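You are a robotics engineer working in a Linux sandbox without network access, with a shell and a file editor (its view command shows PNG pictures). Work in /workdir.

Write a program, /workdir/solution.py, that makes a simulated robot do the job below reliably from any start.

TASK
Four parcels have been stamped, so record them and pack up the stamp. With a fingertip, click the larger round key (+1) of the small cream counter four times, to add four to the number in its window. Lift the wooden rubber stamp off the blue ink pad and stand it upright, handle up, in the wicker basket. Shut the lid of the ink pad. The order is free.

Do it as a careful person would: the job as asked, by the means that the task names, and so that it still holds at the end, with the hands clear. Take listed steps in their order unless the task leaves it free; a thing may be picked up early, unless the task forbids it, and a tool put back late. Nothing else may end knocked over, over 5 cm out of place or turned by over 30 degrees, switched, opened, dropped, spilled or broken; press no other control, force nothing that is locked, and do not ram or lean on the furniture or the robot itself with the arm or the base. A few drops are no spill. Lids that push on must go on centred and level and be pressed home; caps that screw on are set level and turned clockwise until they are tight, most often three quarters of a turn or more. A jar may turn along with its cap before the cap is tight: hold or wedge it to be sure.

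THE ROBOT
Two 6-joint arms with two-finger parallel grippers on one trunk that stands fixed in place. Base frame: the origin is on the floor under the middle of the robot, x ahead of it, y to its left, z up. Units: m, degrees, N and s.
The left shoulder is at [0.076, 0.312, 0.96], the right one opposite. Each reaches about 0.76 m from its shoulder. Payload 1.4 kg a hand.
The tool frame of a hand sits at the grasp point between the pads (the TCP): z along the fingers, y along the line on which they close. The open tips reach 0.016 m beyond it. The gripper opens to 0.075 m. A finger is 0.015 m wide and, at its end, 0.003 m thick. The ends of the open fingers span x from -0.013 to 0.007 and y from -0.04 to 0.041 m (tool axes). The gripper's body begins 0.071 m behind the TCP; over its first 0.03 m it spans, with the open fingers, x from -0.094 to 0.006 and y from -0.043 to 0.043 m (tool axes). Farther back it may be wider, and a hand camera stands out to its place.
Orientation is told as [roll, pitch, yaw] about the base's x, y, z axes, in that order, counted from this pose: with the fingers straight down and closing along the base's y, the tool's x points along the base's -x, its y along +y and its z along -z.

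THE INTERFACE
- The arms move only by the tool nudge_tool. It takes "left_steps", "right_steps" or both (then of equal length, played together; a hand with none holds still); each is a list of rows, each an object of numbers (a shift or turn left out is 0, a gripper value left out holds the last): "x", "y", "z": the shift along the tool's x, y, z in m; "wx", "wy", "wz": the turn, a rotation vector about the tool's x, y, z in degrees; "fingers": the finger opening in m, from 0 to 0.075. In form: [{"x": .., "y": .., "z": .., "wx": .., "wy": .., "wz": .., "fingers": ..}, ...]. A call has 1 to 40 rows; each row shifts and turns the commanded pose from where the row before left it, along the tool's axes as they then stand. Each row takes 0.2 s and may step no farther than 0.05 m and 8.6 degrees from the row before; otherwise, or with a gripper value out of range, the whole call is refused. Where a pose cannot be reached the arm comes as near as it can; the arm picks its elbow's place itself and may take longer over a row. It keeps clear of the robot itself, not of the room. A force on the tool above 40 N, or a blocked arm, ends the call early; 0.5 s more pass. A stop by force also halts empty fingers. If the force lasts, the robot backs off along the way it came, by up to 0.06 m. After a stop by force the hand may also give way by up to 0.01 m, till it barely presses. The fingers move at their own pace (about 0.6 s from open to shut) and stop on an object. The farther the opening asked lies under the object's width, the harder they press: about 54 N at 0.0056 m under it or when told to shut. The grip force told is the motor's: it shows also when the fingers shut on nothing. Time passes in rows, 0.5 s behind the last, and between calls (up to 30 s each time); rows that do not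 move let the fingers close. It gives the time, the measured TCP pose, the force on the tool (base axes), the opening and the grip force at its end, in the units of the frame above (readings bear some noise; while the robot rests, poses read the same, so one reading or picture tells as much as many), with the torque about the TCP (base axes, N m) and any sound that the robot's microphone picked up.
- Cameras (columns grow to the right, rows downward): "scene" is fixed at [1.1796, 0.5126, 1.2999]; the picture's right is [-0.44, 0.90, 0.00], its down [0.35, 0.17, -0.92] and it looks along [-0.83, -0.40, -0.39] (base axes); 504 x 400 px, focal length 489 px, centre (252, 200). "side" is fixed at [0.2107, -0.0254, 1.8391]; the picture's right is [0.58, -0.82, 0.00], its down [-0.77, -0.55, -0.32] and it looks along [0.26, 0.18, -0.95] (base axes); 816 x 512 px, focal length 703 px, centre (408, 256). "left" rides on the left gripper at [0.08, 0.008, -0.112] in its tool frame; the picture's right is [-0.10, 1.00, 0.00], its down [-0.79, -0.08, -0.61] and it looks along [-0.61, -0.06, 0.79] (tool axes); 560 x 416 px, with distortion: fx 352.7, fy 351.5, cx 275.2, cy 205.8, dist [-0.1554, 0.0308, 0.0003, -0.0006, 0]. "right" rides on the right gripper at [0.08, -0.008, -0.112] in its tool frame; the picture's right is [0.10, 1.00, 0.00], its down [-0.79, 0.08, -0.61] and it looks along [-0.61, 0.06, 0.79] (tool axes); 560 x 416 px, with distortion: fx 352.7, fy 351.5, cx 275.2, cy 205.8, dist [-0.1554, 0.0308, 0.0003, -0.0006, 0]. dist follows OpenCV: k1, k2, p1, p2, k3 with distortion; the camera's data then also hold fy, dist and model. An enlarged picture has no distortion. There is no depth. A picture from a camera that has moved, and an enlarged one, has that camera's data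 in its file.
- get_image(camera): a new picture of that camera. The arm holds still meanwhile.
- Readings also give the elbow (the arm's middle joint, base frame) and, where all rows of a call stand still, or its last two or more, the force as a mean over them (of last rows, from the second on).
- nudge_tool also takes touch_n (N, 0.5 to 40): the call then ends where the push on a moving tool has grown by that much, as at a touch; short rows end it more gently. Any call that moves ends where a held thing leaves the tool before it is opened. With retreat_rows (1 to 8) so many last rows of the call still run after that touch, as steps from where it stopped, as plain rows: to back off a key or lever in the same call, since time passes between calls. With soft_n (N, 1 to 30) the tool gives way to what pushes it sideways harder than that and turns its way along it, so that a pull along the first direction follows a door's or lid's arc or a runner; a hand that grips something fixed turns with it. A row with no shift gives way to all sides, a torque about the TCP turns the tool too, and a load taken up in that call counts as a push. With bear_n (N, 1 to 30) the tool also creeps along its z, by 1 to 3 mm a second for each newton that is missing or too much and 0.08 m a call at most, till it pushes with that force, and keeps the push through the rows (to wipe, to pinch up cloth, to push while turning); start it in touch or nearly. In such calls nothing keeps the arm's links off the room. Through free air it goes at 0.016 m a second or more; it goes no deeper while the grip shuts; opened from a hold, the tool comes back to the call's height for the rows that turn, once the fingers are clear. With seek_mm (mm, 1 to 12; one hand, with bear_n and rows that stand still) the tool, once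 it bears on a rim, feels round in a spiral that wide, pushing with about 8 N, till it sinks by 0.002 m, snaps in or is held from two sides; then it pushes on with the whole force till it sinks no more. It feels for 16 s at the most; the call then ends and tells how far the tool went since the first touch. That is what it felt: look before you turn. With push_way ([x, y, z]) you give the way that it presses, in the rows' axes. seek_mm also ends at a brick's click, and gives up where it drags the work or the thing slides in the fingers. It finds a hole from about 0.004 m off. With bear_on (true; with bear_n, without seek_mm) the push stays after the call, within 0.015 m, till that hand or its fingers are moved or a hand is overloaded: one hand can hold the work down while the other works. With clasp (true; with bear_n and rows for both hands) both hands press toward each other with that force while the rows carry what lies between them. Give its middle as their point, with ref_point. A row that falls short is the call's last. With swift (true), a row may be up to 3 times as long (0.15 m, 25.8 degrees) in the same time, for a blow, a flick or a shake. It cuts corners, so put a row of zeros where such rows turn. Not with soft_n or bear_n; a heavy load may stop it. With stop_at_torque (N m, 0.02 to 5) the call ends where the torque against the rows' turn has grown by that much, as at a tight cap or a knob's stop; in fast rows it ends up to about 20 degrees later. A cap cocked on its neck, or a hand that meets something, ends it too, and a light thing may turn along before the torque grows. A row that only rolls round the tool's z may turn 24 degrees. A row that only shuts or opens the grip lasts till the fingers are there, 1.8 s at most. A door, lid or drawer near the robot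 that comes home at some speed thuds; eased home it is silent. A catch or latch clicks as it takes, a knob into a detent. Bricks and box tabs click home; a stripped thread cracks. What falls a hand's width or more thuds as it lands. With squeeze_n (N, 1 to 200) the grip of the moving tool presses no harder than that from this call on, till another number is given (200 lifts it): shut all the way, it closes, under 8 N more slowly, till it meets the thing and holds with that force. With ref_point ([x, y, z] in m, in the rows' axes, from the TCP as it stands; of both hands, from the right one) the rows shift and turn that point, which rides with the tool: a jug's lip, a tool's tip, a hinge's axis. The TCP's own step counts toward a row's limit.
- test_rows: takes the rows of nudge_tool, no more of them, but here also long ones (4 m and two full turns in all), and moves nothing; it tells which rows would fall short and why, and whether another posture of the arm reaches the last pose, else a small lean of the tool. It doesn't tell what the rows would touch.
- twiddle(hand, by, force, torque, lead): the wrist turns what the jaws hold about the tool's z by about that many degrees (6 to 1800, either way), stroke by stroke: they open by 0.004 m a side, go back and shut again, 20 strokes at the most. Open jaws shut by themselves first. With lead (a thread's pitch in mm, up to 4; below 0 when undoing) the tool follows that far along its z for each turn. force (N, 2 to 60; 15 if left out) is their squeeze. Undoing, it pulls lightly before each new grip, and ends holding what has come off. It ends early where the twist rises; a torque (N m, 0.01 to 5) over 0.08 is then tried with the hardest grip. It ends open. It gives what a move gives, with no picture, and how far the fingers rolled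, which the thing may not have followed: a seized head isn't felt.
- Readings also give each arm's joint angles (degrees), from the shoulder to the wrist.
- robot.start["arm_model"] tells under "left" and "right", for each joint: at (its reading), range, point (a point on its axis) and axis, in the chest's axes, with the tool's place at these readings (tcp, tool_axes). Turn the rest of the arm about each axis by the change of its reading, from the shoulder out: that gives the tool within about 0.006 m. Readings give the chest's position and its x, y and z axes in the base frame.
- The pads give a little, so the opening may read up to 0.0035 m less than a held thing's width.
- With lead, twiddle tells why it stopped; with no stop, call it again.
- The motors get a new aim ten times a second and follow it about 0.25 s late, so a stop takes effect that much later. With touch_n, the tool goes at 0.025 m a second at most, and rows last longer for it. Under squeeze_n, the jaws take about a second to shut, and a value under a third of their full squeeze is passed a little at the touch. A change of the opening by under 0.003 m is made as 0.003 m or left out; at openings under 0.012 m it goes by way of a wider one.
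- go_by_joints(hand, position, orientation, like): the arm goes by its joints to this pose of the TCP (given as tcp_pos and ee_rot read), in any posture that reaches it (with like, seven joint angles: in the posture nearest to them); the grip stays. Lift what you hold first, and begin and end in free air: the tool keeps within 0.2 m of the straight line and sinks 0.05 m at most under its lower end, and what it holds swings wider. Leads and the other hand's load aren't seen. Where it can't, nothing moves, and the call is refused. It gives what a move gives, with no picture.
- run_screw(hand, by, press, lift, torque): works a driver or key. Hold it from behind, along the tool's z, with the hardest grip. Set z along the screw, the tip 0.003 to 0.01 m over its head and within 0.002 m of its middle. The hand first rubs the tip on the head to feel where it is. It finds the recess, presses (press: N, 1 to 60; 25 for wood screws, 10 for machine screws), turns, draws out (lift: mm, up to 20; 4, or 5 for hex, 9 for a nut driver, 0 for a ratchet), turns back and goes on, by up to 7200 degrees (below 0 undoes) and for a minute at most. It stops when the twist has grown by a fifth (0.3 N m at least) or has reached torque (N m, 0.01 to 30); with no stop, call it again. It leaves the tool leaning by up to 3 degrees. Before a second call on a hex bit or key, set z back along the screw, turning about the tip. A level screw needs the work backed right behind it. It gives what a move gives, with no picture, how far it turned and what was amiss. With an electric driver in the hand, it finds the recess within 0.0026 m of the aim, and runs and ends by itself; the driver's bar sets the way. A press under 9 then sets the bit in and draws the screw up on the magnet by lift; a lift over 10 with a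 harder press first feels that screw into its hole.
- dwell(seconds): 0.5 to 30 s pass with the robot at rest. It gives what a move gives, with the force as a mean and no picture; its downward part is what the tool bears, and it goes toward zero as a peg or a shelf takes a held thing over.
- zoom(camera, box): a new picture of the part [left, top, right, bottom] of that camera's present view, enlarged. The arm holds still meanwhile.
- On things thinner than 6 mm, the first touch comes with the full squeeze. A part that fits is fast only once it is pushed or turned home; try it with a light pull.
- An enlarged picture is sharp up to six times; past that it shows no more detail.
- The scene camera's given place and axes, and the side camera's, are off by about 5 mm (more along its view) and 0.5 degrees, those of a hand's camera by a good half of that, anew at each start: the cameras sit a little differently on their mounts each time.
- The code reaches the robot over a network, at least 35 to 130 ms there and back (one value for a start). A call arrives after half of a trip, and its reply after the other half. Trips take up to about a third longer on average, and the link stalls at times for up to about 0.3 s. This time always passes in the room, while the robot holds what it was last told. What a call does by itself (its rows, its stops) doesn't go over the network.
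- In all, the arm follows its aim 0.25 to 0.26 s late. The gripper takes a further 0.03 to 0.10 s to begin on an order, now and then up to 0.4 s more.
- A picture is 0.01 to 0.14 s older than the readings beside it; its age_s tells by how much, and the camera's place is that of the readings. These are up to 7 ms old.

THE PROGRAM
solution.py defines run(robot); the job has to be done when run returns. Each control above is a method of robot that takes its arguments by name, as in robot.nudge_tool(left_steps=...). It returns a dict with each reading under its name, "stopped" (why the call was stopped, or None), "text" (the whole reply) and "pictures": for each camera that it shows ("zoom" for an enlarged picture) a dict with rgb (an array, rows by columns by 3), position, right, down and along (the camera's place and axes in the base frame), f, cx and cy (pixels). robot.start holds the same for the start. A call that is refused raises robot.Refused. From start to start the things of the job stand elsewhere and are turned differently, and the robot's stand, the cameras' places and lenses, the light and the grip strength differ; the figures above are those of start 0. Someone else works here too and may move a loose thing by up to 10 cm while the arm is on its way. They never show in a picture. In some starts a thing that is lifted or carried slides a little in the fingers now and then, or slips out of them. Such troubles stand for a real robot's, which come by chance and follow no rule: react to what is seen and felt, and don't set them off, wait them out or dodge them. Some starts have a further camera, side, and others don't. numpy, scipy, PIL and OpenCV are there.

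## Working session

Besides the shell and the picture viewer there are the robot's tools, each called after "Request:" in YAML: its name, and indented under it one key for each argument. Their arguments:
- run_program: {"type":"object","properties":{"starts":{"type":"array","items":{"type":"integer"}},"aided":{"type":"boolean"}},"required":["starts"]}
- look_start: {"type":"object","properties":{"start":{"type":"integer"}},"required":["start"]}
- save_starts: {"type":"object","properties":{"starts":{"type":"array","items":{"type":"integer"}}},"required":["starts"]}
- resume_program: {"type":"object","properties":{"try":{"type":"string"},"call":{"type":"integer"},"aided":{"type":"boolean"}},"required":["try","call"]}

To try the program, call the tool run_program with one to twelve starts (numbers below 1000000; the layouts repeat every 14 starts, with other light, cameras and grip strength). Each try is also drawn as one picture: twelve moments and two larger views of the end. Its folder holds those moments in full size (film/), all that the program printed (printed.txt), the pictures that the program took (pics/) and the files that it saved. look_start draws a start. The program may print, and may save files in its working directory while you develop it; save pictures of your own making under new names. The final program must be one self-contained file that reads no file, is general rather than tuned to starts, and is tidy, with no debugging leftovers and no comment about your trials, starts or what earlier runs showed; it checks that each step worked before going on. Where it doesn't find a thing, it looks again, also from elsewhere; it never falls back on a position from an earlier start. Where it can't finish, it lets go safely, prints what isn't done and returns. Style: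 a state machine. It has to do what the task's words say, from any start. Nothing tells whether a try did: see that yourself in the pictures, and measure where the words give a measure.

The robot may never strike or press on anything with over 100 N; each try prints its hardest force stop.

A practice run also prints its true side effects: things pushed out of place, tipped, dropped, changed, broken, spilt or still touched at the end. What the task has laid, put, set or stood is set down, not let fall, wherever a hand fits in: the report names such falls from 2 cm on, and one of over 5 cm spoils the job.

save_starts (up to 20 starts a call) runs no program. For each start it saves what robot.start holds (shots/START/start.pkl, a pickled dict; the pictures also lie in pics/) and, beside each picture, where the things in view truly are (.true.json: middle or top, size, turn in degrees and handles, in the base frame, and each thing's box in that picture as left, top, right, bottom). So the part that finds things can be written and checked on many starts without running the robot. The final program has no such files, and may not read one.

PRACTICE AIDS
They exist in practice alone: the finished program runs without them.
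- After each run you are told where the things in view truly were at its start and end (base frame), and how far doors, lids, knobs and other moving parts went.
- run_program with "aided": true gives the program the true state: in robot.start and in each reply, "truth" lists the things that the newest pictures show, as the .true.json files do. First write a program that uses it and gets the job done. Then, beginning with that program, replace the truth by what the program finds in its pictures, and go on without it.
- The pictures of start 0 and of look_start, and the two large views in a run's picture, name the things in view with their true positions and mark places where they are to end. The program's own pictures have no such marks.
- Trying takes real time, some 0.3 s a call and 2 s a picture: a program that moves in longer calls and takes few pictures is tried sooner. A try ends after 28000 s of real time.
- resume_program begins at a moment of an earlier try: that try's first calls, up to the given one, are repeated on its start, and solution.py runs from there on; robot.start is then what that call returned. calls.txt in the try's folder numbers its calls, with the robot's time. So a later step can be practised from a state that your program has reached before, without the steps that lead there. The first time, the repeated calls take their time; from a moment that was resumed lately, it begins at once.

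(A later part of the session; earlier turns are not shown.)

```bash
cd /workdir && sed -n 1010,1330p solution.py
```

```text
        arm.mount, arm.mount_support = given.shifted(given.R @ shift), support


# ---------------------------------------------------------------- reading the counter

DIGIT_PITCH = 0.0096
DIGIT_FACES = """
..+###+.. ...+++... ..+###+.. ..+###+.. .....+++. .+++++++. ..++##+.. +++++++++ ..+###+.. ..+###+..
.+##+##+. .+####... .+##+##+. .###+##+. ....+##+. .###++++. .+##+##+. +#######+ .##+++##. .###+##+.
.##+..##. .#++##... +##...##+ +##...##+ ...+###+. .##...... .##+..++. ......##+ +##...##+ +##..+##.
+##...##+ .+..##... .++...##+ ......##+ ...#++#+. .##...... +##...... .....+#+. +##...##+ +#+...##+
+##...+#+ ....##... .....+##. .....+##. ..+#.+#+. .##++++.. +#+.+++.. .....##.. .+#+.+##. +#+...+#+
+##...+#+ ....##... .....##+. ...+##+.. .+#+.+#+. +######+. +######+. ....+#+.. ..#####.. +##+.+##+
+##...+#+ ....##... ...+##+.. ...++##+. .#+..+#+. .+++.+##+ +##+.+##+ ...+##... .+#+++#+. .+##+###+
+##...+#+ ....##... ..+##+... ......##+ +#+..+#+. ......+#+ +##...+#+ ...+#+... +##...+#+ ..+++++#+
.##...##+ ....##... .+##+.... .+....+#+ ######### ......+#+ +##...+#+ ...##.... +#+...+#+ ......+#+
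.##+..##. ....##... .##+..... +##...##+ +++++###+ +#+...##+ .##+..##+ ..+##.... +##...+#+ .++..+##.
.+##+##+. .+++##+++ +#######+ .##++###+ .....+#+. .###+###. .+##++##. ..+#+.... .##+++##+ .##++##+.
..+###+.. .+######+ +#######+ .++####+. .....+#+. .++###++. ..+###++. ..+#+.... .++####+. .++###+..
""".split()
DIGITS = [cv2.resize(np.float32([[".+#".index(mark) for mark in row] for row in DIGIT_FACES[digit::10]]),
                     (36, 48), interpolation=cv2.INTER_CUBIC) for digit in range(10)]


def read_digit(view, counter, place):
    """The digit so many places to the right of the window's middle, or None if it is not clear."""
    down, right = (np.mgrid[-32:32, -24:24] + 0.5) / 4000
    points = counter.out(WINDOW - np.dstack([down, right + place * DIGIT_PITCH, 0 * down]))
    ink = -sample(view.rgb.mean(axis=2), view.project(points))
    matches = np.array([cv2.matchTemplate(ink, face, cv2.TM_CCOEFF_NORMED).max() for face in DIGITS])
    second, best = np.sort(matches)[-2:]
    return int(matches.argmax()) if best > 0.8 and best - second > 0.03 else None


def read_number(view, counter):
    digits = [read_digit(view, counter, place) for place in (-1, 0, 1)]
    return None if None in digits else 100 * digits[0] + 10 * digits[1] + digits[2]


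# ---------------------------------------------------------------- planning

GRIP_OPENING, TIP_OPENING = 0.058, 0.046
CARRY_HEIGHT = TABLE + 0.2       # of the tool, for the hanging stamp to clear the basket's rim
LID_UPRIGHT, LID_TIPPED = 78.0, 60.0


def backed(pose, distance):
    return pose.shifted(-distance * pose.R[:, 2])


def carried_balls(hold):
    return np.column_stack([hold.out(STAMP_BALLS[:, :3]), STAMP_BALLS[:, 3]])


def plan_set_down(arm, room, hold, spots):
    """The tool pose that stands the held stamp on the one of the spots with most room, and that room."""
    ahead = -hold.inverse().R[:, 0]
    natural = arm.heading(spots[0]) - np.degrees(np.arctan2(ahead[1], ahead[0]))
    choices = [(spot, twist) for spot in spots for twist in (0, -15, 15, -30, 30)]
    poses = [Pose(spot, turn("z", natural + twist)) @ hold.inverse() for spot, twist in choices]
    bodies = (hand_balls(GRIP_OPENING), ["stamp"]), (carried_balls(hold), ["stamp", "table"])
    space = np.min([room.clearance([pose.shifted(UP * rise) for pose in poses], *body)
                    for rise in (0, 0.03, 0.06) for body in bodies], axis=0)
    space[~arm.reaches(poses, 28.0)] = -1.0
    costs = [0.05 * np.linalg.norm(spot - spots[0]) + 1e-4 * abs(twist) for spot, twist in choices]
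    best = np.argmax(np.minimum(space, 0.035) - costs)
    return poses[best], space[best]


def basket_spots(basket):
    return basket.out(grid((0, -0.015, 0.015, -0.03, 0.03), (0, -0.01, 0.01), [BASKET_FLOOR]))


def plan_grip(arm, room):
    """A pose with the fingers round the stamp's knob from which the stamp can be stood in the basket."""
    knob, choices = room.stamp.out(KNOB), []
    for tilt in range(15, 55, 5):
        twists = np.array([0, -8, 8, -16, 16, -25, 25, -35, 35, -45, 45])
        poses = [holding(leaning(tilt, arm.heading(knob) + twist), GRIP, knob) for twist in twists]
        space = room.clearance(poses, hand_balls(GRIP_OPENING), ["stamp"])
        space[~arm.reaches(poses, 30.0)] = -1.0
        best = np.argmax(np.minimum(space, 0.015) - 1e-4 * np.abs(twists))
        _, space_there = plan_set_down(arm, room, poses[best].inverse() @ room.stamp, basket_spots(room.basket))
        choices.append((min(space[best], 0.8 * space_there, 0.012), -tilt, poses[best]))
        if choices[-1][0] >= 0.012:
            break
    space, _, pose = max(choices, key=lambda choice: choice[:2])
    if space < 0:
        raise Trouble("there is no way for the hand from the stamp to the basket")
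    return pose


def plan_righting(arm, room, hold, spots):
    """The tool pose that sets the held stamp on one of the spots as upright as it can, and the room for the hand."""
    choices = grid(range(len(spots)), np.arange(0, 31, 10), np.arange(0, 360, 15))
    poses = []
    for spot, lean, yaw in choices:
        tool = turn("z", yaw) @ hold.R.T @ turn("y", -np.sign(hold.R[0, 2]) * lean)
        poses.append(room.resting(Pose(spots[int(spot)], tool @ hold.R)) @ hold.inverse())
    above = [pose.shifted(0.03 * UP) for pose in poses]
    space = np.min([room.clearance(poses, hand_balls(GRIP_OPENING), ["stamp"]),
                    room.clearance(above, carried_balls(hold), ["stamp"])], axis=0)
    space[~(arm.reaches(poses, 28.0) & arm.reaches(above, 28.0))] = -1.0
    best = np.argmax(np.minimum(space, 0.015) - choices[:, :2] @ [0.002, 4e-4])
    return poses[best], space[best]


def righting_spots(room, found_at):
    """The pad and the basket, and where the stamp was found unless something is close by."""
    free = room.distance(found_at[None], ["stamp", "table"])[0] > 0.04
    return [room.pad.p, room.basket.p] + [found_at] * bool(free)


def plan_rescue(arm, room):
    """A pose with the fingertips round the knob of a fallen stamp, from which it shows and can be stood up."""
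    turns = [room.stamp.R @ leaning(*angles) for angles in grid(np.arange(-110, 111, 10), np.arange(0, 360, 10))]
    poses = [holding(R, TIP_GRIP, room.stamp.out(KNOB)) for R in turns if R[2, 2] < -0.5]
    space = np.min([room.clearance([backed(pose, back) for pose in poses], hand_balls(TIP_OPENING), ["stamp"])
                    for back in (0, 0.025)], axis=0)
    eyes = np.array([pose.out(arm.mount.p) for pose in poses])
    sights = np.linspace(eyes, room.stamp.out(KNOB / 2), 30)
    space[~arm.reaches(poses, 25.0) | (room.distance(sights, ["stamp"]).min(axis=0) < 0)] = -1.0
    along = np.array([-pose.R[:, 2] @ room.stamp.R[:, 2] for pose in poses])
    spots = righting_spots(room, room.stamp.out(KNOB))
    for best in np.argsort(-np.minimum(space, 0.008) - 0.008 * along)[:12]:
        if space[best] > -0.01 and plan_righting(arm, room, poses[best].inverse() @ room.stamp, spots)[1] > 0.003:
            return poses[best]
    raise Trouble("there is no way for the hand to stand the fallen stamp up")


def lid_stroke(room, tilt, yaw, across):
    """Poses that bring the shut fingers down behind the lid and then move it, and the angle at which they leave it.

    An upright lid shoves the pad away when it is borne down upon, so it is only tipped forward, in a rising stroke.
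    """
    R = leaning(tilt, yaw)

    def touching(angle, depth):
        lid = room.pad @ lid_frame(angle)
        if angle > 90 - tilt:
            return holding(R, TIP + [0.003, 0, -depth], lid.out([LID_LENGTH, across, -LID_THICK]))
        return holding(R, TIP, lid.out([LID_LENGTH - depth, across, -LID_THICK]))

    if room.lid > LID_UPRIGHT:
        end, depths, away = LID_TIPPED, (0.028, 0.012), room.pad.R[:, 0] / np.cos(np.radians(tilt))
    else:
        end, depths, away = 0.0, (0.018, 0.018), -(room.pad @ lid_frame(room.lid)).R[:, 2]
    stroke = [touching(*contact) for contact in zip(np.linspace(room.lid, end, 8), np.linspace(*depths, 8))]
    behind = stroke[0].shifted(0.015 * away)
    return [backed(behind, 0.035).shifted(0.02 * UP), behind] + stroke, end


def plan_lid(arms, room):
    """The arm, and the tilt, yaw and place along the hinge for its stroke, that need the least lean of the fingers."""
    choices = itertools.product(range(15, 65, 5), arms, (0, -0.02, 0.02, -0.035, 0.035), (0, -15, 15))
    for tilt, arm, across, twist in choices:
        way = tilt, arm.heading(room.pad.out(HINGE + [0, across, 0])) + twist, across
        path, _ = lid_stroke(room, *way)
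        space = room.clearance(path, hand_balls(0), ["pad", "lid"]).min()
        if space > 0.012 and arm.reaches(path[:3] + path[-1:], 33.0).all():
            return arm, way
    raise Trouble("there is no way for a hand round the lid")


# ---------------------------------------------------------------- the job

CLICKS = 4
LID_SHUT = 4.0                   # a lid that is fitted at less than this angle is shut
KEY_STEP = 0.0015                # small steps keep the finger from bouncing on the key
OVER_KEY = 0.085                 # from this high the camera sees the window past the fingers


class State(Enum):
    SURVEY = auto()
    FIND_PAD = auto()
    FIND_BASKET = auto()
    FIND_STAMP = auto()
    GRIP_STAMP = auto()
    RIGHT_STAMP = auto()
    CARRY_STAMP = auto()
    SET_STAMP = auto()
    CHECK_STAMP = auto()
    GIVE_UP_STAMP = auto()
    CHECK_INK = auto()
    CHECK_LID = auto()
    SHUT_LID = auto()
    FIND_COUNTER = auto()
    READ_COUNTER = auto()
    CLICK_KEY = auto()
    PARK = auto()
    DONE = auto()


class Job:
    """What is known of the room and the hands, and one method for each state, which gives the next state."""

    def __init__(self, robot):
        self.robot = robot
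        self.arms = [Arm(robot, side) for side in ("left", "right")]
        self.lens = None                 # the last whole view of the hand at work
        self.room = Room()
        self.confirmed = set()           # the things that a hand's camera has seen
        self.hold = None                 # the stamp in the tool frame while it is held
        self.taken_at = None             # the tool's pose when it gripped the stamp
        self.fallen = False              # whether it was not standing then
        self.slipped = False             # whether it has last left the fingers without being set down
        self.first_number = None         # in the counter's window
        self.added = 0
        self.stamp_packed = self.lid_shut = False

    # ---- moving

    def nearest_arm(self, *places):
        return min(self.arms, key=lambda arm: max(np.linalg.norm((place - arm.points[0])[:2]) for place in places))

    def use(self, arm):
        """Go on with this arm, unless the one at work holds the stamp."""
        if arm is not self.arm and self.hold is None:
            self.rest()
            self.arm = arm

    def rest(self):
        side = np.sign(self.arm.points[0, 1])
        self.travel(Pose(np.array([0.28, side * 0.38, TABLE + 0.25]), leaning(15, side * 15)))

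    def travel(self, goal, fingers=None):
        """Take the hand to the goal through free air, over the things where they are in the way."""
        arm = self.arm
        balls = hand_balls(max(arm.gap, fingers or 0))
        balls = balls if self.hold is None else np.vstack([balls, carried_balls(self.hold)])
        needed = min(0.03, *self.room.clearance([arm.aim, goal], balls)) - 0.003
        path = arm.swing(arm.aim, goal)
        if self.room.clearance(path, balls).min() < needed:
            stops = [arm.aim, self.raised(arm.aim), self.raised(goal), goal]
            path = [pose for a, b in zip(stops, stops[1:]) for pose in arm.swing(a, b)]
        arm.follow(path, fingers=fingers)

    def raised(self, pose):
        return pose if pose.p[2] >= CARRY_HEIGHT else self.arm.moved_to(pose, np.append(pose.p[:2], CARRY_HEIGHT))

    # ---- looking

    def glance(self, pictures):
        """Note where the fixed cameras show the things that no hand has seen."""
        views = [View.of(pictures[camera]) for camera in ("scene", "side") if camera in pictures]
        for name in ("counter", "pad", "basket"):
            if name not in self.confirmed:
                seen = best_of([seen for view in views for seen in FINDERS[name](view, self.room).anywhere()], 0.45)
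                if seen:
                    setattr(self.room, name, seen.pose)

    def look(self, box=None):
        """A picture from the hand at work, or an enlarged part of it."""
        arm = self.arm
        if box is None:
            picture = self.robot.get_image(camera=arm.side)["pictures"][arm.side]
        else:
            picture = self.robot.zoom(camera=arm.side, box=box)["pictures"]["zoom"]
        arm.pose = camera_of(picture) @ arm.given_mount.inverse() @ arm.error
        view = View.of(picture).riding(arm, self.hold)
        if box is None:
            self.lens = view
            if arm.gap > OPEN - 0.001 and arm.mount_support < 0.85:
                align_camera(view)
        return view.riding(arm, self.hold)

    def look_closer(self, point, radius):
        """An enlarged picture of what lies within the radius of the point."""
        view = self.lens.riding(self.arm)
        half = np.minimum(radius * view.scale(point) / view.size[1], 0.5) * view.size
        middle = np.clip(view.project(point), half, view.size - half)
        return self.look([int(edge) for edge in (*(middle - half), *(middle + half))])

    def note(self, name, seen):
        """Take over a hand's sighting of a thing, and what it shows of the hand's own pose."""
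        if seen:
            setattr(self.room, name, seen.pose)
            self.room.lid = seen.lid
            self.confirmed.add(name)
            if name != "basket":
                self.arm.correct(seen.error.inverse() @ self.arm.pose)
        return seen is not None

    def finder(self, name, view):
        return FINDERS[name](view.riding(self.arm, self.hold), self.room)

    def measure(self, name, view):
        """Find the thing in the view, near its last place or else anywhere."""
        return self.note(name, self.finder(name, view).find(getattr(self.room, name)))

    def remeasure(self, name, view, enough):
        """Fit the thing once more; it has to be where it was."""
        before = getattr(self.room, name)
        if not self.note(name, best_of(self.finder(name, view).near(before), enough)):
            raise Trouble(f"the {name} is not where it was")
        if np.linalg.norm(getattr(self.room, name).p - before.p) > 0.025:
            raise Trouble(f"the {name} has moved")

    def middle(self, name):
        return getattr(self.room, name).out(FINDERS[name].middle)

    def face(self, place, viewpoint):
        """A view with the place at this point of the tool frame, or farther up the picture to see past a held stamp."""
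        unaligned = self.hold is None and self.arm.mount_support < 0.7
        pose = self.arm.pointing(viewpoint if self.hold is None else viewpoint * UP, place)
        self.travel(pose, OPEN if unaligned else None)
        return self.look()

    def inspect(self, name):
        """Look at the thing from close by until it is where the look was aimed. Gives that view, or None."""
        for _ in range(3):
            aimed = self.middle(name)
            view = self.face(aimed, FINDERS[name].viewpoint)
            if not self.measure(name, view):
                break
            if np.linalg.norm(self.middle(name) - aimed) < 0.03:
                return view
        return None

    def likely_places(self, name):
```

```bash
cd /workdir && sed -n 1330,1660p solution.py
```

```text
    def likely_places(self, name):
        """Where the thing was, where the fixed cameras show it now, and then all along the table."""
        places = grid((0.42, 0.56), np.arange(-0.55, 0.4, 0.18), [TABLE + 0.04])
        if getattr(self.room, name):
            yield self.middle(name)
        self.rest()
        self.confirmed.discard(name)
        self.glance({camera: self.robot.get_image(camera=camera)["pictures"][camera]
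                     for camera in ("scene", "side") if camera in self.robot.start["pictures"]})
        if getattr(self.room, name):
            yield self.middle(name)
            places = sorted(places, key=lambda place: np.linalg.norm(place - self.middle(name)))
        yield from places

    def examine(self, name, *others):
        """Measure the thing with the hand that is nearest to it and to the others, searching for it if need be."""
        def nearest_arm(place):
            return self.nearest_arm(place, *(self.middle(other) for other in others if getattr(self.room, other)))

        def inspected():
            self.use(nearest_arm(self.middle(name)))
            return self.inspect(name)

        view = inspected() if name in self.confirmed else None
        places = self.likely_places(name)
        while view is None:
            place = next(places, None)
            if place is None:
                raise Missing(f"the {name} is nowhere to be seen")
            self.use(nearest_arm(place))
            if self.arm.reaches([holding(leaning(45, self.arm.heading(place)), WIDE * UP, place)], 35.0)[0]:
                view = inspected() if self.measure(name, self.face(place, WIDE)) else None
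        return view

    # ---- the stamp

    def survey(self):
        self.glance(self.robot.start["pictures"])
        for arm in self.arms:
            self.arm = arm
            self.rest()
        return State.FIND_PAD

    def find_pad(self):
        self.examine("pad", "basket")
        return State.FIND_BASKET

    def find_basket(self):
        self.examine("basket", "pad")
        if self.hold is None:
            return State.FIND_STAMP
        return State.RIGHT_STAMP if self.fallen else State.CARRY_STAMP

    def find_stamp(self):
        view, room = self.examine("pad", "basket"), self.room
        room.stamp = room.stamp or room.standing(room.pad.p, room.pad.yaw)
        on_pad = self.measure("stamp", view) and room.ground(room.stamp.p)[0] == "pad"
        return State.GRIP_STAMP if on_pad else State.CHECK_STAMP

    def reach_for_knob(self, grip, point, opening):
        """Bring this point between the open fingers to the stamp's knob, by sight. Gives the pose that does."""
        arm = self.arm
        self.travel(arm.moved_to(grip, backed(grip, 0.05).p), opening)
        for tolerance in (0.003, 0.003, 0.003, 0.005, 0.008):
            self.remeasure("stamp", self.look(), 0.6)
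            grip = holding(grip.R, point, self.room.stamp.out(KNOB))
            miss = arm.pose.into(self.room.stamp.out(KNOB)) - point
            if np.linalg.norm(miss) < tolerance:
                return grip
            if abs(miss[1]) > (opening - 2 * KNOB_RADIUS) / 3:    # a finger might land on the knob
                arm.settle(arm.moved_to(grip, backed(grip, 0.04).p), within=0.003)
            arm.settle(grip, step=0.012)
        raise Trouble("the fingers do not get round the stamp's knob")

    def grip_stamp(self):
        arm, room = self.arm, self.room
        self.fallen = room.stamp.tilt > FALLEN
        if self.fallen:
            grip = self.reach_for_knob(plan_rescue(arm, room), TIP_GRIP, TIP_OPENING)
        else:
            grip = self.reach_for_knob(plan_grip(arm, room), GRIP, GRIP_OPENING)
        arm.set_fingers(0.0, squeeze_n=30)
        if abs(arm.gap - 2 * KNOB_RADIUS) > 0.006:
            raise Trouble("the fingers have not shut on the stamp's knob")
        self.taken_at, self.hold, room.stamp = arm.pose, arm.pose.inverse() @ room.stamp, None
        arm.follow([arm.moved_to(grip, grip.p + 0.04 * UP), self.raised(grip)], step=0.015)
        self.check_hold(self.look())
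        return State.RIGHT_STAMP if self.fallen else State.CARRY_STAMP

    def right_stamp(self):
        """Stand a stamp that was picked up fallen where the hand has room, to be gripped anew if need be."""
        down, space = plan_righting(self.arm, self.room, self.hold, righting_spots(self.room, self.taken_at.p))
        if space < 0:
            raise Trouble("there is no room to stand the stamp up")
        self.travel(down.shifted(0.05 * UP))
        self.arm.settle(down.shifted(0.02 * UP), within=0.003)
        self.put_down(down)
        return State.FIND_BASKET

    def grips_handle(self):
        return KNOB_RADIUS / 2 < self.arm.gap < 2.5 * KNOB_RADIUS

    def check_hold(self, view):
        """Measure how the stamp sits in the fingers."""
        if not self.grips_handle():
            raise Trouble("the stamp has slipped out")
        self.hold = StampFinder(view.riding(self.arm), self.room).in_hand(self.hold)

    def plan_in_basket(self):
        pose, space = plan_set_down(self.arm, self.room, self.hold, basket_spots(self.room.basket))
        if space < 0:
            raise Trouble("there is no room for the hand in the basket")
        return pose

    def carry_stamp(self):
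        """Bring the stamp to where the fingers point into the basket, and see that the basket is still there."""
        down = self.plan_in_basket()
        self.travel(self.arm.moved_to(down, backed(down, (down.p[2] - CARRY_HEIGHT) / down.R[2, 2]).p))
        view = self.look()
        self.check_hold(view)
        self.remeasure("basket", view, 0.62)
        return State.SET_STAMP

    def set_stamp(self):
        arm = self.arm
        down = self.plan_in_basket()
        arm.follow([self.raised(down), arm.moved_to(down, down.p + 0.07 * UP)], step=0.02)
        arm.settle(down.shifted(0.02 * UP), within=0.003)
        self.put_down(down)
        return State.CHECK_STAMP

    def put_down(self, down):
        """Lower the stamp until it stands, let go of it and draw the hand back."""
        arm = self.arm
        arm.follow(arm.ahead([down.shifted(0.004 * UP)]), step=0.004)
        arm.bear_down(0.004)
        stamp = down @ self.hold
        if stamp.tilt > FALLEN:
            back = (stamp.p - stamp.out(KNOB)) * [1, 1, 0]
            arm.go(arm.aim.shifted(back), step=0.004, squeeze_n=10)
            down = down.shifted(back)
        arm.set_fingers(GRIP_OPENING)
        self.part_with_stamp(slipped=False)
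        clear = arm.moved_to(down, backed(down, 0.035).p + 0.005 * UP)
        arm.follow([clear, self.raised(clear)], step=0.02)

    def part_with_stamp(self, slipped):
        """Take note that the stamp has left the fingers; it is expected beneath them."""
        stamp, self.hold, self.slipped = self.arm.pose @ self.hold, None, slipped
        self.room.stamp = self.room.standing(stamp.p, stamp.yaw)

    def peer_into_basket(self):
        """Look for the stamp from straight above, where the basket's walls hide nothing. Gives that view, or None."""
        for side in (1, -1):
            with contextlib.suppress(Trouble):
                self.travel(self.arm.overhead(OVERHEAD, self.room.basket.p + 0.02 * UP, side), OPEN)
                view = self.look()
                if self.measure("basket", view) and self.measure("stamp", view):
                    return view
        return None

    def check_stamp(self):
        """Find the stamp, wherever it is; it is packed if it has been stood upright and the basket is round it."""
        room = self.room
        view = self.inspect("stamp") or self.peer_into_basket() or self.examine("stamp", "basket")
        try:
            self.remeasure("basket", view, 0.62)
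        except Trouble:
            self.examine("basket", "stamp")
        self.stamp_packed = room.stamp.tilt < FALLEN and room.ground(room.stamp.p)[0] == "basket"
        return State.CHECK_LID if self.stamp_packed and not self.slipped else State.GRIP_STAMP

    def give_up_stamp(self):
        """Set a held stamp down where it was taken from."""
        if self.hold is not None:
            self.travel(self.taken_at.shifted(0.04 * UP))
            self.put_down(self.taken_at)
        return State.CHECK_INK

    # ---- the lid

    def check_ink(self):
        """With the stamp not packed, the lid is shut only if nothing is in its way."""
        return State.CHECK_LID if self.finder("pad", self.examine("pad")).is_bare() else State.FIND_COUNTER

    def check_lid(self):
        self.examine("pad")
        self.lid_shut = self.room.lid < LID_SHUT
        return State.FIND_COUNTER if self.lid_shut else State.SHUT_LID

    def shut_lid(self):
        room = self.room
        arm, way = plan_lid(sorted(self.arms, key=lambda arm: arm is not self.arm), room)
        if arm is not self.arm:
            self.use(arm)
            if not self.inspect("pad"):
                raise Trouble("the pad has moved")
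            arm, way = plan_lid([arm], room)
        arm.set_fingers(0.0, squeeze_n=20)
        self.travel(lid_stroke(room, *way)[0][0])
        self.remeasure("pad", self.look(), 0.7)
        (above, behind, *stroke), end = lid_stroke(room, *way)
        arm.settle(above, within=0.004)
        arm.settle(behind, within=0.003, step=0.012)
        arm.follow(arm.ahead(stroke), step=0.005)
        room.lid = end
        if end < LID_SHUT:
            arm.bear_down(0.012)
        arm.go(arm.moved_to(stroke[-1], stroke[-1].p + 0.05 * UP))
        return State.CHECK_LID

    # ---- the counter

    def over_key(self, height):
        """The pose with the fingertip so high over the key."""
        key = self.room.counter.out(KEY)
        return holding(self.arm.pointing(TIP, key + OVER_KEY * UP, 13, 25.0).R, TIP, key + height * UP)

    def look_at_counter(self):
        view = self.look_closer(self.middle("counter"), 0.055)
        self.remeasure("counter", view, 0.7)
        return view.riding(self.arm)

    def find_counter(self):
        self.examine("counter")
        self.arm.set_fingers(0.0, squeeze_n=20)
        self.travel(self.over_key(OVER_KEY))
        return State.READ_COUNTER

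    def read_counter(self):
        """The window tells how much has been added, unless it is unreadable or far off the clicks that were heard."""
        for _ in range(3):
            number = read_number(self.look_at_counter(), self.room.counter)
            if number is not None:
                if self.first_number is None or abs(number - self.first_number - self.added) > 1:
                    self.first_number = number - self.added
                self.added = number - self.first_number
                break
            self.arm.go(self.arm.moved_to(self.arm.aim, self.arm.aim.p + 0.015 * UP))
        return State.CLICK_KEY if self.added < CLICKS else State.PARK

    def click_key(self):
        """Ease the key down until it clicks and a little farther, then leave it in one quick lift."""
        arm = self.arm
        for _ in range(4):
            arm.settle(self.over_key(0.018), within=0.002, step=0.015)
            self.look_at_counter()
            if np.linalg.norm((arm.pose.out(TIP) - self.room.counter.out(KEY))[:2]) < 0.003:
                break
        else:
            raise Trouble("the fingertip does not come to rest over the key")
        arm.follow(arm.ahead([self.over_key(0.004)]), step=KEY_STEP)
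        for _ in range(10):
            if "click" in arm.heard:
                break
            arm.go(arm.aim.shifted(-KEY_STEP * UP))
        self.added += "click" in arm.heard
        deeper = [arm.aim.shifted(-steps * KEY_STEP * UP) for steps in (1, 2, 2)]
        arm.follow(deeper + [deeper[-1].shifted(0.048 * UP), self.over_key(OVER_KEY)], step=0.049)
        return State.READ_COUNTER

    def park(self):
        self.rest()
        return State.DONE

    # ---- getting out of trouble

    def back_off(self):
        """Draw the hand back from whatever it was at; it keeps the stamp only if it holds it well."""
        arm = self.arm
        arm.read(self.robot.dwell(seconds=1.0))
        if self.hold is not None and not self.grips_handle():
            self.part_with_stamp(slipped=True)
        if self.hold is None and 0.005 < arm.gap < GRIP_OPENING - 0.002:
            arm.set_fingers(GRIP_OPENING)
        if arm.pose.p[2] < CARRY_HEIGHT - 0.01:
            clear = arm.aim if self.hold is not None else arm.moved_to(arm.aim, backed(arm.aim, 0.03).p)
            arm.follow([clear, self.raised(clear)], step=0.02)

    def report(self):
        missing = [text for text, done in (
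            ("the stamp does not stand in the basket", self.stamp_packed),
            ("the lid of the ink pad is not shut", self.lid_shut),
            (f"{self.added} instead of {CLICKS} have been added to the counter", self.added == CLICKS)) if not done]
        print("Not done: " + "; ".join(missing) + "." if missing else "Done.")


# For each state: how often it may be entered, where to go on after a trouble in it, and where when it is given up.
RULES = {
    State.SURVEY: (2, State.SURVEY, State.FIND_PAD),
    State.FIND_PAD: (3, State.FIND_PAD, State.FIND_COUNTER),
    State.FIND_BASKET: (14, State.FIND_BASKET, State.GIVE_UP_STAMP),
    State.FIND_STAMP: (10, State.FIND_STAMP, State.GIVE_UP_STAMP),
    State.GRIP_STAMP: (8, State.FIND_BASKET, State.GIVE_UP_STAMP),
    State.RIGHT_STAMP: (4, State.FIND_BASKET, State.GIVE_UP_STAMP),
    State.CARRY_STAMP: (8, State.FIND_BASKET, State.GIVE_UP_STAMP),
    State.SET_STAMP: (5, State.FIND_BASKET, State.GIVE_UP_STAMP),
    State.CHECK_STAMP: (10, State.CHECK_STAMP, State.GIVE_UP_STAMP),
    State.GIVE_UP_STAMP: (3, State.GIVE_UP_STAMP, State.DONE),
    State.CHECK_INK: (2, State.CHECK_INK, State.FIND_COUNTER),
    State.CHECK_LID: (9, State.CHECK_LID, State.FIND_COUNTER),
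    State.SHUT_LID: (7, State.CHECK_LID, State.FIND_COUNTER),
    State.FIND_COUNTER: (6, State.FIND_COUNTER, State.PARK),
    State.READ_COUNTER: (20, State.FIND_COUNTER, State.PARK),
    State.CLICK_KEY: (12, State.FIND_COUNTER, State.PARK),
    State.PARK: (3, State.PARK, State.DONE),
}


def run(robot):
    job, state = Job(robot), State.SURVEY
    entered = dict.fromkeys(State, 0)
    mishaps = (Trouble, robot.Refused, ValueError, cv2.error)
    while state is not State.DONE:
        turns, after_trouble, given_up = RULES[state]
        entered[state] += 1
        if entered[state] > turns:
            state = given_up
            continue
        try:
            state = getattr(job, state.name.lower())()
        except mishaps as mishap:
            print(f"{state.name}: {mishap}")
            with contextlib.suppress(*mishaps):
                job.back_off()
            state = given_up if isinstance(mishap, Missing) else after_trouble
    job.report()
```

```bash
cd /workdir && rm -rf tmp/src039 && cp -r src tmp/src039 && md5sum solution.py
```

```text
e5d94e0ad7a523a36565af927845ce32  solution.py
```

Request:
run_program:
  starts: [52052,425699,776960,540851,362114,742621,320872,159999,282640,844279,260494,270673]

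```text
start 52052: the program ran to its end; ended at 199 s after 115 calls; force stops 0; side effects: none; picture: runs/039_start52052/film.png
truly, at the start (base frame, m): row key of the counter middle [0.542, 0.208, 0.8], slid to -0.0 (shut 0.0, open 0.002); rubber stamp middle [0.582, 0.03, 0.831], turned -90.0 degrees; work basket top [0.576, -0.178, 0.788], turned 96.0 degrees; lid of the ink pad middle [0.633, 0.03, 0.822], turned to 105.1 degrees (shut 0.0, open 180.0); work basket middle [0.576, -0.178, 0.83], turned 96.0 degrees; ink pad middle [0.582, 0.03, 0.786], turned -90.0 degrees
truly, at the end (base frame, m): row key of the counter middle [0.542, 0.208, 0.8], slid to -0.0 (shut 0.0, open 0.002); rubber stamp middle [0.58, -0.182, 0.827], turned -106.0 degrees; work basket top [0.576, -0.178, 0.788], turned 96.0 degrees; lid of the ink pad middle [0.584, 0.028, 0.795], turned to -0.0 degrees (shut 0.0, open 180.0); zero key of the counter middle [0.536, 0.184, 0.8], slid to -0.0 (shut 0.0, open 0.002); row counter middle [0.56, 0.2, 0.79], turned -90.0 degrees; work basket middle [0.576, -0.178, 0.83], turned 96.0 degrees
truly, parts that move: row key of the counter slides from 0 (shut) to 2 (open) mm: -0 at the start, -0 to 1.2 on the way, -0 at the end; lid of the ink pad turns from 0 (shut) to 180 (open) degrees: 105.1 at the start, -0 to 105.2 on the way, -0 at the end; zero key of the counter slides from 0 (shut) to 2 (open) mm: -0 at the start, -0 to -0 on the way, -0 at the end; kitchen scale tare button slides from 0 (shut) to 2 (open) mm: -0 at the start, -0 to -0 on the way, -0 at the end
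SHUT_LID: a pose lies out of the left hand's reach
Done.

start 425699: the program ran to its end; ended at 142 s after 98 calls; force stops 0; side effects: none; picture: runs/039_start425699/film.png
truly, at the start (base frame, m): row key of the counter middle [0.442, 0.158, 0.8], slid to -0.0 (shut 0.0, open 0.002); rubber stamp middle [0.43, -0.116, 0.831], turned -90.0 degrees; work basket top [0.405, -0.359, 0.788], turned 74.0 degrees; lid of the ink pad middle [0.481, -0.116, 0.822], turned to 105.1 degrees (shut 0.0, open 180.0); work basket middle [0.405, -0.359, 0.83], turned 74.0 degrees; ink pad middle [0.43, -0.116, 0.786], turned -90.0 degrees; zero key of the counter middle [0.436, 0.134, 0.8], slid to -0.0 (shut 0.0, open 0.002); row counter middle [0.46, 0.15, 0.79], turned -90.0 degrees
truly, at the end (base frame, m): row key of the counter middle [0.442, 0.158, 0.8], slid to -0.0 (shut 0.0, open 0.002); rubber stamp middle [0.405, -0.361, 0.827], turned -125.0 degrees; work basket top [0.405, -0.359, 0.788], turned 74.0 degrees; lid of the ink pad middle [0.43, -0.116, 0.795], turned to -0.0 degrees (shut 0.0, open 180.0); work basket middle [0.405, -0.359, 0.83], turned 74.0 degrees; zero key of the counter middle [0.436, 0.134, 0.8], slid to -0.0 (shut 0.0, open 0.002); row counter middle [0.46, 0.15, 0.79], turned -90.0 degrees; ink pad middle [0.43, -0.116, 0.786], turned -90.0 degrees
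truly, parts that move: row key of the counter slides from 0 (shut) to 2 (open) mm: -0 at the start, -0 to 1.2 on the way, -0 at the end; lid of the ink pad turns from 0 (shut) to 180 (open) degrees: 105.1 at the start, -0 to 105.1 on the way, -0 at the end; zero key of the counter slides from 0 (shut) to 2 (open) mm: -0 at the start, -0 to -0 on the way, -0 at the end; lever of the button press turns from 0 (shut) to 62 (open) degrees: -0 at the start, -0 to -0 on the way, -0 at the end; kitchen scale tare button slides from 0 (shut) to 2 (open) mm: -0 at the start, -0 to -0 on the way, -0 at the end
Done.

start 776960: the program ran to its end; ended at 143 s after 99 calls; force stops 0; side effects: none; picture: runs/039_start776960/film.png
truly, at the start (base frame, m): row key of the counter middle [0.442, 0.258, 0.8], slid to -0.0 (shut 0.0, open 0.002); rubber stamp middle [0.43, -0.104, 0.831], turned -90.0 degrees; work basket top [0.442, -0.358, 0.788], turned -143.0 degrees; lid of the ink pad middle [0.481, -0.104, 0.822], turned to 105.1 degrees (shut 0.0, open 180.0); zero key of the counter middle [0.436, 0.234, 0.8], slid to -0.0 (shut 0.0, open 0.002); row counter middle [0.46, 0.25, 0.79], turned -90.0 degrees; ink pad middle [0.43, -0.104, 0.786], turned -90.0 degrees; work basket middle [0.442, -0.358, 0.83], turned -143.0 degrees
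truly, at the end (base frame, m): row key of the counter middle [0.442, 0.258, 0.8], slid to -0.0 (shut 0.0, open 0.002); rubber stamp middle [0.437, -0.354, 0.827], turned -142.0 degrees; work basket top [0.442, -0.358, 0.788], turned -143.0 degrees; lid of the ink pad middle [0.43, -0.104, 0.795], turned to -0.0 degrees (shut 0.0, open 180.0); work basket middle [0.442, -0.358, 0.83], turned -143.0 degrees; zero key of the counter middle [0.436, 0.234, 0.8], slid to -0.0 (shut 0.0, open 0.002); row counter middle [0.46, 0.25, 0.79], turned -90.0 degrees; ink pad middle [0.43, -0.104, 0.786], turned -90.0 degrees; lever of the button press middle [0.643, 0.632, 1.087], turned to -0.0 degrees (shut 0.0, open 62.0)
truly, parts that move: row key of the counter slides from 0 (shut) to 2 (open) mm: -0 at the start, -0 to 0.8 on the way, -0 at the end; lid of the ink pad turns from 0 (shut) to 180 (open) degrees: 105.1 at the start, -0 to 105.1 on the way, -0 at the end; zero key of the counter slides from 0 (shut) to 2 (open) mm: -0 at the start, -0 to -0 on the way, -0 at the end; lever of the button press turns from 0 (shut) to 62 (open) degrees: -0 at the start, -0 to -0 on the way, -0 at the end; kitchen scale tare button slides from 0 (shut) to 2 (open) mm: -0 at the start, -0 to -0 on the way, -0 at the end
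Done.

start 540851: the program ran to its end; ended at 436 s after 243 calls; force stops 0; side effects: none; picture: runs/039_start540851/film.png
truly, at the start (base frame, m): row key of the counter middle [0.442, 0.208, 0.8], slid to -0.0 (shut 0.0, open 0.002); rubber stamp middle [0.509, 0.03, 0.831], turned -90.0 degrees; work basket top [0.462, -0.176, 0.788], turned -152.0 degrees; lid of the ink pad middle [0.56, 0.03, 0.822], turned to 105.1 degrees (shut 0.0, open 180.0); work basket middle [0.462, -0.176, 0.83], turned -152.0 degrees; ink pad middle [0.509, 0.03, 0.786], turned -90.0 degrees; zero key of the counter middle [0.436, 0.184, 0.8], slid to -0.0 (shut 0.0, open 0.002); lever of the button press middle [0.643, 0.582, 1.087], turned to -0.0 degrees (shut 0.0, open 62.0); row counter middle [0.46, 0.2, 0.79], turned -90.0 degrees
truly, at the end (base frame, m): row key of the counter middle [0.441, 0.208, 0.8], slid to -0.0 (shut 0.0, open 0.002); rubber stamp middle [0.472, -0.18, 0.827], turned 7.0 degrees; work basket top [0.475, -0.186, 0.788], turned -150.0 degrees; lid of the ink pad middle [0.508, 0.031, 0.795], turned to -0.0 degrees (shut 0.0, open 180.0); zero key of the counter middle [0.436, 0.184, 0.8], slid to -0.0 (shut 0.0, open 0.002); work basket middle [0.475, -0.186, 0.83], turned -150.0 degrees; row counter middle [0.459, 0.2, 0.79], turned -90.0 degrees; lever of the button press middle [0.643, 0.582, 1.087], turned to -0.0 degrees (shut 0.0, open 62.0)
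truly, parts that move: row key of the counter slides from 0 (shut) to 2 (open) mm: -0 at the start, -0 to 1.2 on the way, -0 at the end; lid of the ink pad turns from 0 (shut) to 180 (open) degrees: 105.1 at the start, -0 to 105.2 on the way, -0 at the end; zero key of the counter slides from 0 (shut) to 2 (open) mm: -0 at the start, -0 to -0 on the way, -0 at the end; lever of the button press turns from 0 (shut) to 62 (open) degrees: -0 at the start, -0 to -0 on the way, -0 at the end; kitchen scale tare button slides from 0 (shut) to 2 (open) mm: -0 at the start, -0 to -0 on the way, -0 at the end
SET_STAMP: the right hand did not get there: stopped in row 1 (right hand): the held thing left the tool; the commanded pose is now the measured one
GRIP_STAMP: the stamp is not where it was
GRIP_STAMP: the stamp is not where it was
GRIP_STAMP: the stamp is not where it was
GRIP_STAMP: there is no way for the hand to stand the fallen stamp up
Done.

start 362114: the program ran to its end; ended at 175 s after 111 calls; force stops 0; side effects: none; picture: runs/039_start362114/film.png
truly, at the start (base frame, m): row key of the counter middle [0.492, 0.258, 0.8], slid to -0.0 (shut 0.0, open 0.002); rubber stamp middle [0.48, 0.029, 0.831], turned -90.0 degrees; work basket top [0.556, -0.191, 0.788], turned 2.0 degrees; lid of the ink pad middle [0.531, 0.029, 0.822], turned to 105.1 degrees (shut 0.0, open 180.0); ink pad middle [0.48, 0.029, 0.786], turned -90.0 degrees; work basket middle [0.556, -0.191, 0.83], turned 2.0 degrees; zero key of the counter middle [0.486, 0.234, 0.8], slid to -0.0 (shut 0.0, open 0.002); row counter middle [0.51, 0.25, 0.79], turned -90.0 degrees
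truly, at the end (base frame, m): row key of the counter middle [0.491, 0.258, 0.8], slid to -0.0 (shut 0.0, open 0.002); rubber stamp middle [0.562, -0.184, 0.827], turned -83.0 degrees; work basket top [0.556, -0.191, 0.788], turned 2.0 degrees; lid of the ink pad middle [0.479, 0.029, 0.795], turned to -0.0 degrees (shut 0.0, open 180.0); zero key of the counter middle [0.485, 0.234, 0.8], slid to -0.0 (shut 0.0, open 0.002); row counter middle [0.509, 0.25, 0.79], turned -90.0 degrees; work basket middle [0.556, -0.191, 0.83], turned 2.0 degrees
truly, parts that move: row key of the counter slides from 0 (shut) to 2 (open) mm: -0 at the start, -0 to 0.9 on the way, -0 at the end; lid of the ink pad turns from 0 (shut) to 180 (open) degrees: 105.1 at the start, -0 to 105.1 on the way, -0 at the end; zero key of the counter slides from 0 (shut) to 2 (open) mm: -0 at the start, -0 to -0 on the way, -0 at the end; kitchen scale tare button slides from 0 (shut) to 2 (open) mm: -0 at the start, -0 to -0 on the way, -0 at the end
Done.

start 742621: the simulator could not run this start; take another

start 320872: the program ran to its end; ended at 157 s after 105 calls; force stops 0; side effects: none; picture: runs/039_start320872/film.png
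truly, at the start (base frame, m): row key of the counter middle [0.492, 0.208, 0.8], slid to -0.0 (shut 0.0, open 0.002); rubber stamp middle [0.48, -0.082, 0.831], turned -90.0 degrees; work basket top [0.537, -0.363, 0.788], turned 150.0 degrees; lid of the ink pad middle [0.531, -0.082, 0.822], turned to 105.1 degrees (shut 0.0, open 180.0); ink pad middle [0.48, -0.082, 0.786], turned -90.0 degrees; work basket middle [0.537, -0.363, 0.83], turned 150.0 degrees; zero key of the counter middle [0.486, 0.184, 0.8], slid to -0.0 (shut 0.0, open 0.002); row counter middle [0.51, 0.2, 0.79], turned -90.0 degrees
truly, at the end (base frame, m): row key of the counter middle [0.491, 0.208, 0.8], slid to -0.0 (shut 0.0, open 0.002); rubber stamp middle [0.537, -0.366, 0.827], turned -109.0 degrees; work basket top [0.537, -0.363, 0.788], turned 150.0 degrees; lid of the ink pad middle [0.479, -0.082, 0.795], turned to -0.0 degrees (shut 0.0, open 180.0); work basket middle [0.537, -0.363, 0.83], turned 150.0 degrees; zero key of the counter middle [0.485, 0.184, 0.8], slid to -0.0 (shut 0.0, open 0.002); row counter middle [0.509, 0.2, 0.79], turned -90.0 degrees; ink pad middle [0.479, -0.082, 0.786], turned -91.0 degrees
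truly, parts that move: row key of the counter slides from 0 (shut) to 2 (open) mm: -0 at the start, -0 to 1.2 on the way, -0 at the end; lid of the ink pad turns from 0 (shut) to 180 (open) degrees: 105.1 at the start, -0 to 105.1 on the way, -0 at the end; zero key of the counter slides from 0 (shut) to 2 (open) mm: -0 at the start, -0 to -0 on the way, -0 at the end; kitchen scale tare button slides from 0 (shut) to 2 (open) mm: -0 at the start, -0 to -0 on the way, -0 at the end
Done.

start 159999: the program ran to its end; ended at 155 s after 101 calls; force stops 0; side effects: none; picture: runs/039_start159999/film.png
truly, at the start (base frame, m): row key of the counter middle [0.442, 0.258, 0.8], slid to -0.0 (shut 0.0, open 0.002); rubber stamp middle [0.43, -0.016, 0.831], turned -90.0 degrees; work basket top [0.427, -0.334, 0.788], turned 94.0 degrees; lid of the ink pad middle [0.481, -0.016, 0.822], turned to 105.1 degrees (shut 0.0, open 180.0); ink pad middle [0.43, -0.016, 0.786], turned -90.0 degrees; work basket middle [0.427, -0.334, 0.83], turned 94.0 degrees; zero key of the counter middle [0.436, 0.234, 0.8], slid to -0.0 (shut 0.0, open 0.002); row counter middle [0.46, 0.25, 0.79], turned -90.0 degrees
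truly, at the end (base frame, m): row key of the counter middle [0.442, 0.258, 0.8], slid to -0.0 (shut 0.0, open 0.002); rubber stamp middle [0.426, -0.336, 0.827], turned -117.0 degrees; work basket top [0.427, -0.334, 0.788], turned 94.0 degrees; lid of the ink pad middle [0.429, -0.016, 0.795], turned to -0.0 degrees (shut 0.0, open 180.0); work basket middle [0.427, -0.334, 0.83], turned 94.0 degrees; zero key of the counter middle [0.436, 0.234, 0.8], slid to -0.0 (shut 0.0, open 0.002); row counter middle [0.46, 0.25, 0.79], turned -90.0 degrees
truly, parts that move: row key of the counter slides from 0 (shut) to 2 (open) mm: -0 at the start, -0 to 1.1 on the way, -0 at the end; lid of the ink pad turns from 0 (shut) to 180 (open) degrees: 105.1 at the start, -0 to 105.1 on the way, -0 at the end; zero key of the counter slides from 0 (shut) to 2 (open) mm: -0 at the start, -0 to -0 on the way, -0 at the end; lever of the button press turns from 0 (shut) to 62 (open) degrees: -0 at the start, -0 to -0 on the way, -0 at the end; kitchen scale tare button slides from 0 (shut) to 2 (open) mm: -0 at the start, -0 to -0 on the way, -0 at the end
Done.

start 282640: the program ran to its end; ended at 164 s after 102 calls; force stops 0; side effects: none; picture: runs/039_start282640/film.png
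truly, at the start (base frame, m): row key of the counter middle [0.492, 0.208, 0.8], slid to -0.0 (shut 0.0, open 0.002); rubber stamp middle [0.48, -0.125, 0.831], turned -90.0 degrees; work basket top [0.513, -0.512, 0.788], turned 110.0 degrees; lid of the ink pad middle [0.531, -0.125, 0.822], turned to 105.1 degrees (shut 0.0, open 180.0); ink pad middle [0.48, -0.125, 0.786], turned -90.0 degrees; zero key of the counter middle [0.486, 0.184, 0.8], slid to -0.0 (shut 0.0, open 0.002); row counter middle [0.51, 0.2, 0.79], turned -90.0 degrees; work basket middle [0.513, -0.512, 0.83], turned 110.0 degrees
truly, at the end (base frame, m): row key of the counter middle [0.492, 0.208, 0.8], slid to -0.0 (shut 0.0, open 0.002); rubber stamp middle [0.509, -0.515, 0.827], turned -140.0 degrees; work basket top [0.513, -0.512, 0.788], turned 110.0 degrees; lid of the ink pad middle [0.478, -0.125, 0.795], turned to -0.0 degrees (shut 0.0, open 180.0); work basket middle [0.513, -0.512, 0.83], turned 110.0 degrees; zero key of the counter middle [0.486, 0.184, 0.8], slid to -0.0 (shut 0.0, open 0.002); row counter middle [0.51, 0.2, 0.79], turned -90.0 degrees; ink pad middle [0.478, -0.125, 0.786], turned -91.0 degrees
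truly, parts that move: row key of the counter slides from 0 (shut) to 2 (open) mm: -0 at the start, -0 to 1.2 on the way, -0 at the end; lid of the ink pad turns from 0 (shut) to 180 (open) degrees: 105.1 at the start, -0 to 105.1 on the way, -0 at the end; zero key of the counter slides from 0 (shut) to 2 (open) mm: -0 at the start, -0 to -0 on the way, -0 at the end; kitchen scale tare button slides from 0 (shut) to 2 (open) mm: -0 at the start, -0 to -0 on the way, -0 at the end
Done.

start 844279: the program ran to its end; ended at 166 s after 113 calls; force stops 0; side effects: none; picture: runs/039_start844279/film.png
truly, at the start (base frame, m): row key of the counter middle [0.492, 0.158, 0.8], slid to -0.0 (shut 0.0, open 0.002); rubber stamp middle [0.508, -0.02, 0.831], turned -90.0 degrees; work basket top [0.514, -0.266, 0.788], turned -61.0 degrees; lid of the ink pad middle [0.559, -0.02, 0.822], turned to 105.1 degrees (shut 0.0, open 180.0); ink pad middle [0.508, -0.02, 0.786], turned -90.0 degrees; work basket middle [0.514, -0.266, 0.83], turned -61.0 degrees; zero key of the counter middle [0.486, 0.134, 0.8], slid to -0.0 (shut 0.0, open 0.002); row counter middle [0.51, 0.15, 0.79], turned -90.0 degrees; lever of the button press middle [0.693, 0.532, 1.087], turned to -0.0 degrees (shut 0.0, open 62.0)
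truly, at the end (base frame, m): row key of the counter middle [0.492, 0.158, 0.8], slid to -0.0 (shut 0.0, open 0.002); rubber stamp middle [0.516, -0.271, 0.827], turned -88.0 degrees; work basket top [0.514, -0.266, 0.788], turned -61.0 degrees; lid of the ink pad middle [0.508, -0.02, 0.795], turned to -0.0 degrees (shut 0.0, open 180.0); work basket middle [0.514, -0.266, 0.83], turned -61.0 degrees; zero key of the counter middle [0.486, 0.134, 0.8], slid to -0.0 (shut 0.0, open 0.002); row counter middle [0.51, 0.15, 0.79], turned -90.0 degrees; lever of the button press middle [0.693, 0.532, 1.087], turned to -0.0 degrees (shut 0.0, open 62.0)
truly, parts that move: row key of the counter slides from 0 (shut) to 2 (open) mm: -0 at the start, -0 to 1.1 on the way, -0 at the end; lid of the ink pad turns from 0 (shut) to 180 (open) degrees: 105.1 at the start, -0 to 105.1 on the way, -0 at the end; zero key of the counter slides from 0 (shut) to 2 (open) mm: -0 at the start, -0 to -0 on the way, -0 at the end; lever of the button press turns from 0 (shut) to 62 (open) degrees: -0 at the start, -0 to -0 on the way, -0 at the end; kitchen scale tare button slides from 0 (shut) to 2 (open) mm: -0 at the start, -0 to -0 on the way, -0 at the end
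Done.

start 260494: the program ran to its end; ended at 155 s after 107 calls; force stops 0; side effects: none; picture: runs/039_start260494/film.png
truly, at the start (base frame, m): row key of the counter middle [0.492, 0.208, 0.8], slid to -0.0 (shut 0.0, open 0.002); rubber stamp middle [0.48, 0.068, 0.831], turned -90.0 degrees; work basket top [0.508, -0.299, 0.788], turned 42.0 degrees; lid of the ink pad middle [0.531, 0.068, 0.822], turned to 105.1 degrees (shut 0.0, open 180.0); ink pad middle [0.48, 0.068, 0.786], turned -90.0 degrees; work basket middle [0.508, -0.299, 0.83], turned 42.0 degrees; zero key of the counter middle [0.486, 0.184, 0.8], slid to -0.0 (shut 0.0, open 0.002); row counter middle [0.51, 0.2, 0.79], turned -90.0 degrees
truly, at the end (base frame, m): row key of the counter middle [0.491, 0.208, 0.8], slid to -0.0 (shut 0.0, open 0.002); rubber stamp middle [0.501, -0.3, 0.827], turned -153.0 degrees; work basket top [0.508, -0.299, 0.788], turned 42.0 degrees; lid of the ink pad middle [0.48, 0.068, 0.795], turned to -0.0 degrees (shut 0.0, open 180.0); work basket middle [0.508, -0.299, 0.83], turned 42.0 degrees; zero key of the counter middle [0.485, 0.184, 0.8], slid to -0.0 (shut 0.0, open 0.002); row counter middle [0.509, 0.2, 0.79], turned -90.0 degrees; ink pad middle [0.48, 0.068, 0.786], turned -90.0 degrees
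truly, parts that move: row key of the counter slides from 0 (shut) to 2 (open) mm: -0 at the start, -0 to 1.2 on the way, -0 at the end; lid of the ink pad turns from 0 (shut) to 180 (open) degrees: 105.1 at the start, -0 to 105.1 on the way, -0 at the end; zero key of the counter slides from 0 (shut) to 2 (open) mm: -0 at the start, -0 to -0 on the way, -0 at the end; kitchen scale tare button slides from 0 (shut) to 2 (open) mm: -0 at the start, -0 to -0 on the way, -0 at the end
Done.

start 270673: the program ran to its end; ended at 198 s after 132 calls; force stops 0; side effects: none; picture: runs/039_start270673/film.png
truly, at the start (base frame, m): row key of the counter middle [0.542, 0.158, 0.8], slid to -0.0 (shut 0.0, open 0.002); rubber stamp middle [0.53, 0.053, 0.831], turned -90.0 degrees; work basket top [0.628, -0.212, 0.788], turned -80.0 degrees; lid of the ink pad middle [0.581, 0.053, 0.822], turned to 105.1 degrees (shut 0.0, open 180.0); zero key of the counter middle [0.536, 0.134, 0.8], slid to -0.0 (shut 0.0, open 0.002); row counter middle [0.56, 0.15, 0.79], turned -90.0 degrees; ink pad middle [0.53, 0.053, 0.786], turned -90.0 degrees; work basket middle [0.628, -0.212, 0.83], turned -80.0 degrees
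truly, at the end (base frame, m): row key of the counter middle [0.542, 0.158, 0.8], slid to -0.0 (shut 0.0, open 0.002); rubber stamp middle [0.626, -0.21, 0.827], turned -102.0 degrees; work basket top [0.628, -0.212, 0.788], turned -80.0 degrees; lid of the ink pad middle [0.529, 0.054, 0.795], turned to -0.0 degrees (shut 0.0, open 180.0); zero key of the counter middle [0.536, 0.134, 0.8], slid to -0.0 (shut 0.0, open 0.002); row counter middle [0.56, 0.15, 0.79], turned -90.0 degrees; work basket middle [0.628, -0.212, 0.83], turned -80.0 degrees
truly, parts that move: row key of the counter slides from 0 (shut) to 2 (open) mm: -0 at the start, -0 to 1.1 on the way, -0 at the end; lid of the ink pad turns from 0 (shut) to 180 (open) degrees: 105.1 at the start, -0 to 105.1 on the way, -0 at the end; zero key of the counter slides from 0 (shut) to 2 (open) mm: -0 at the start, -0 to -0 on the way, -0 at the end
Done.
```

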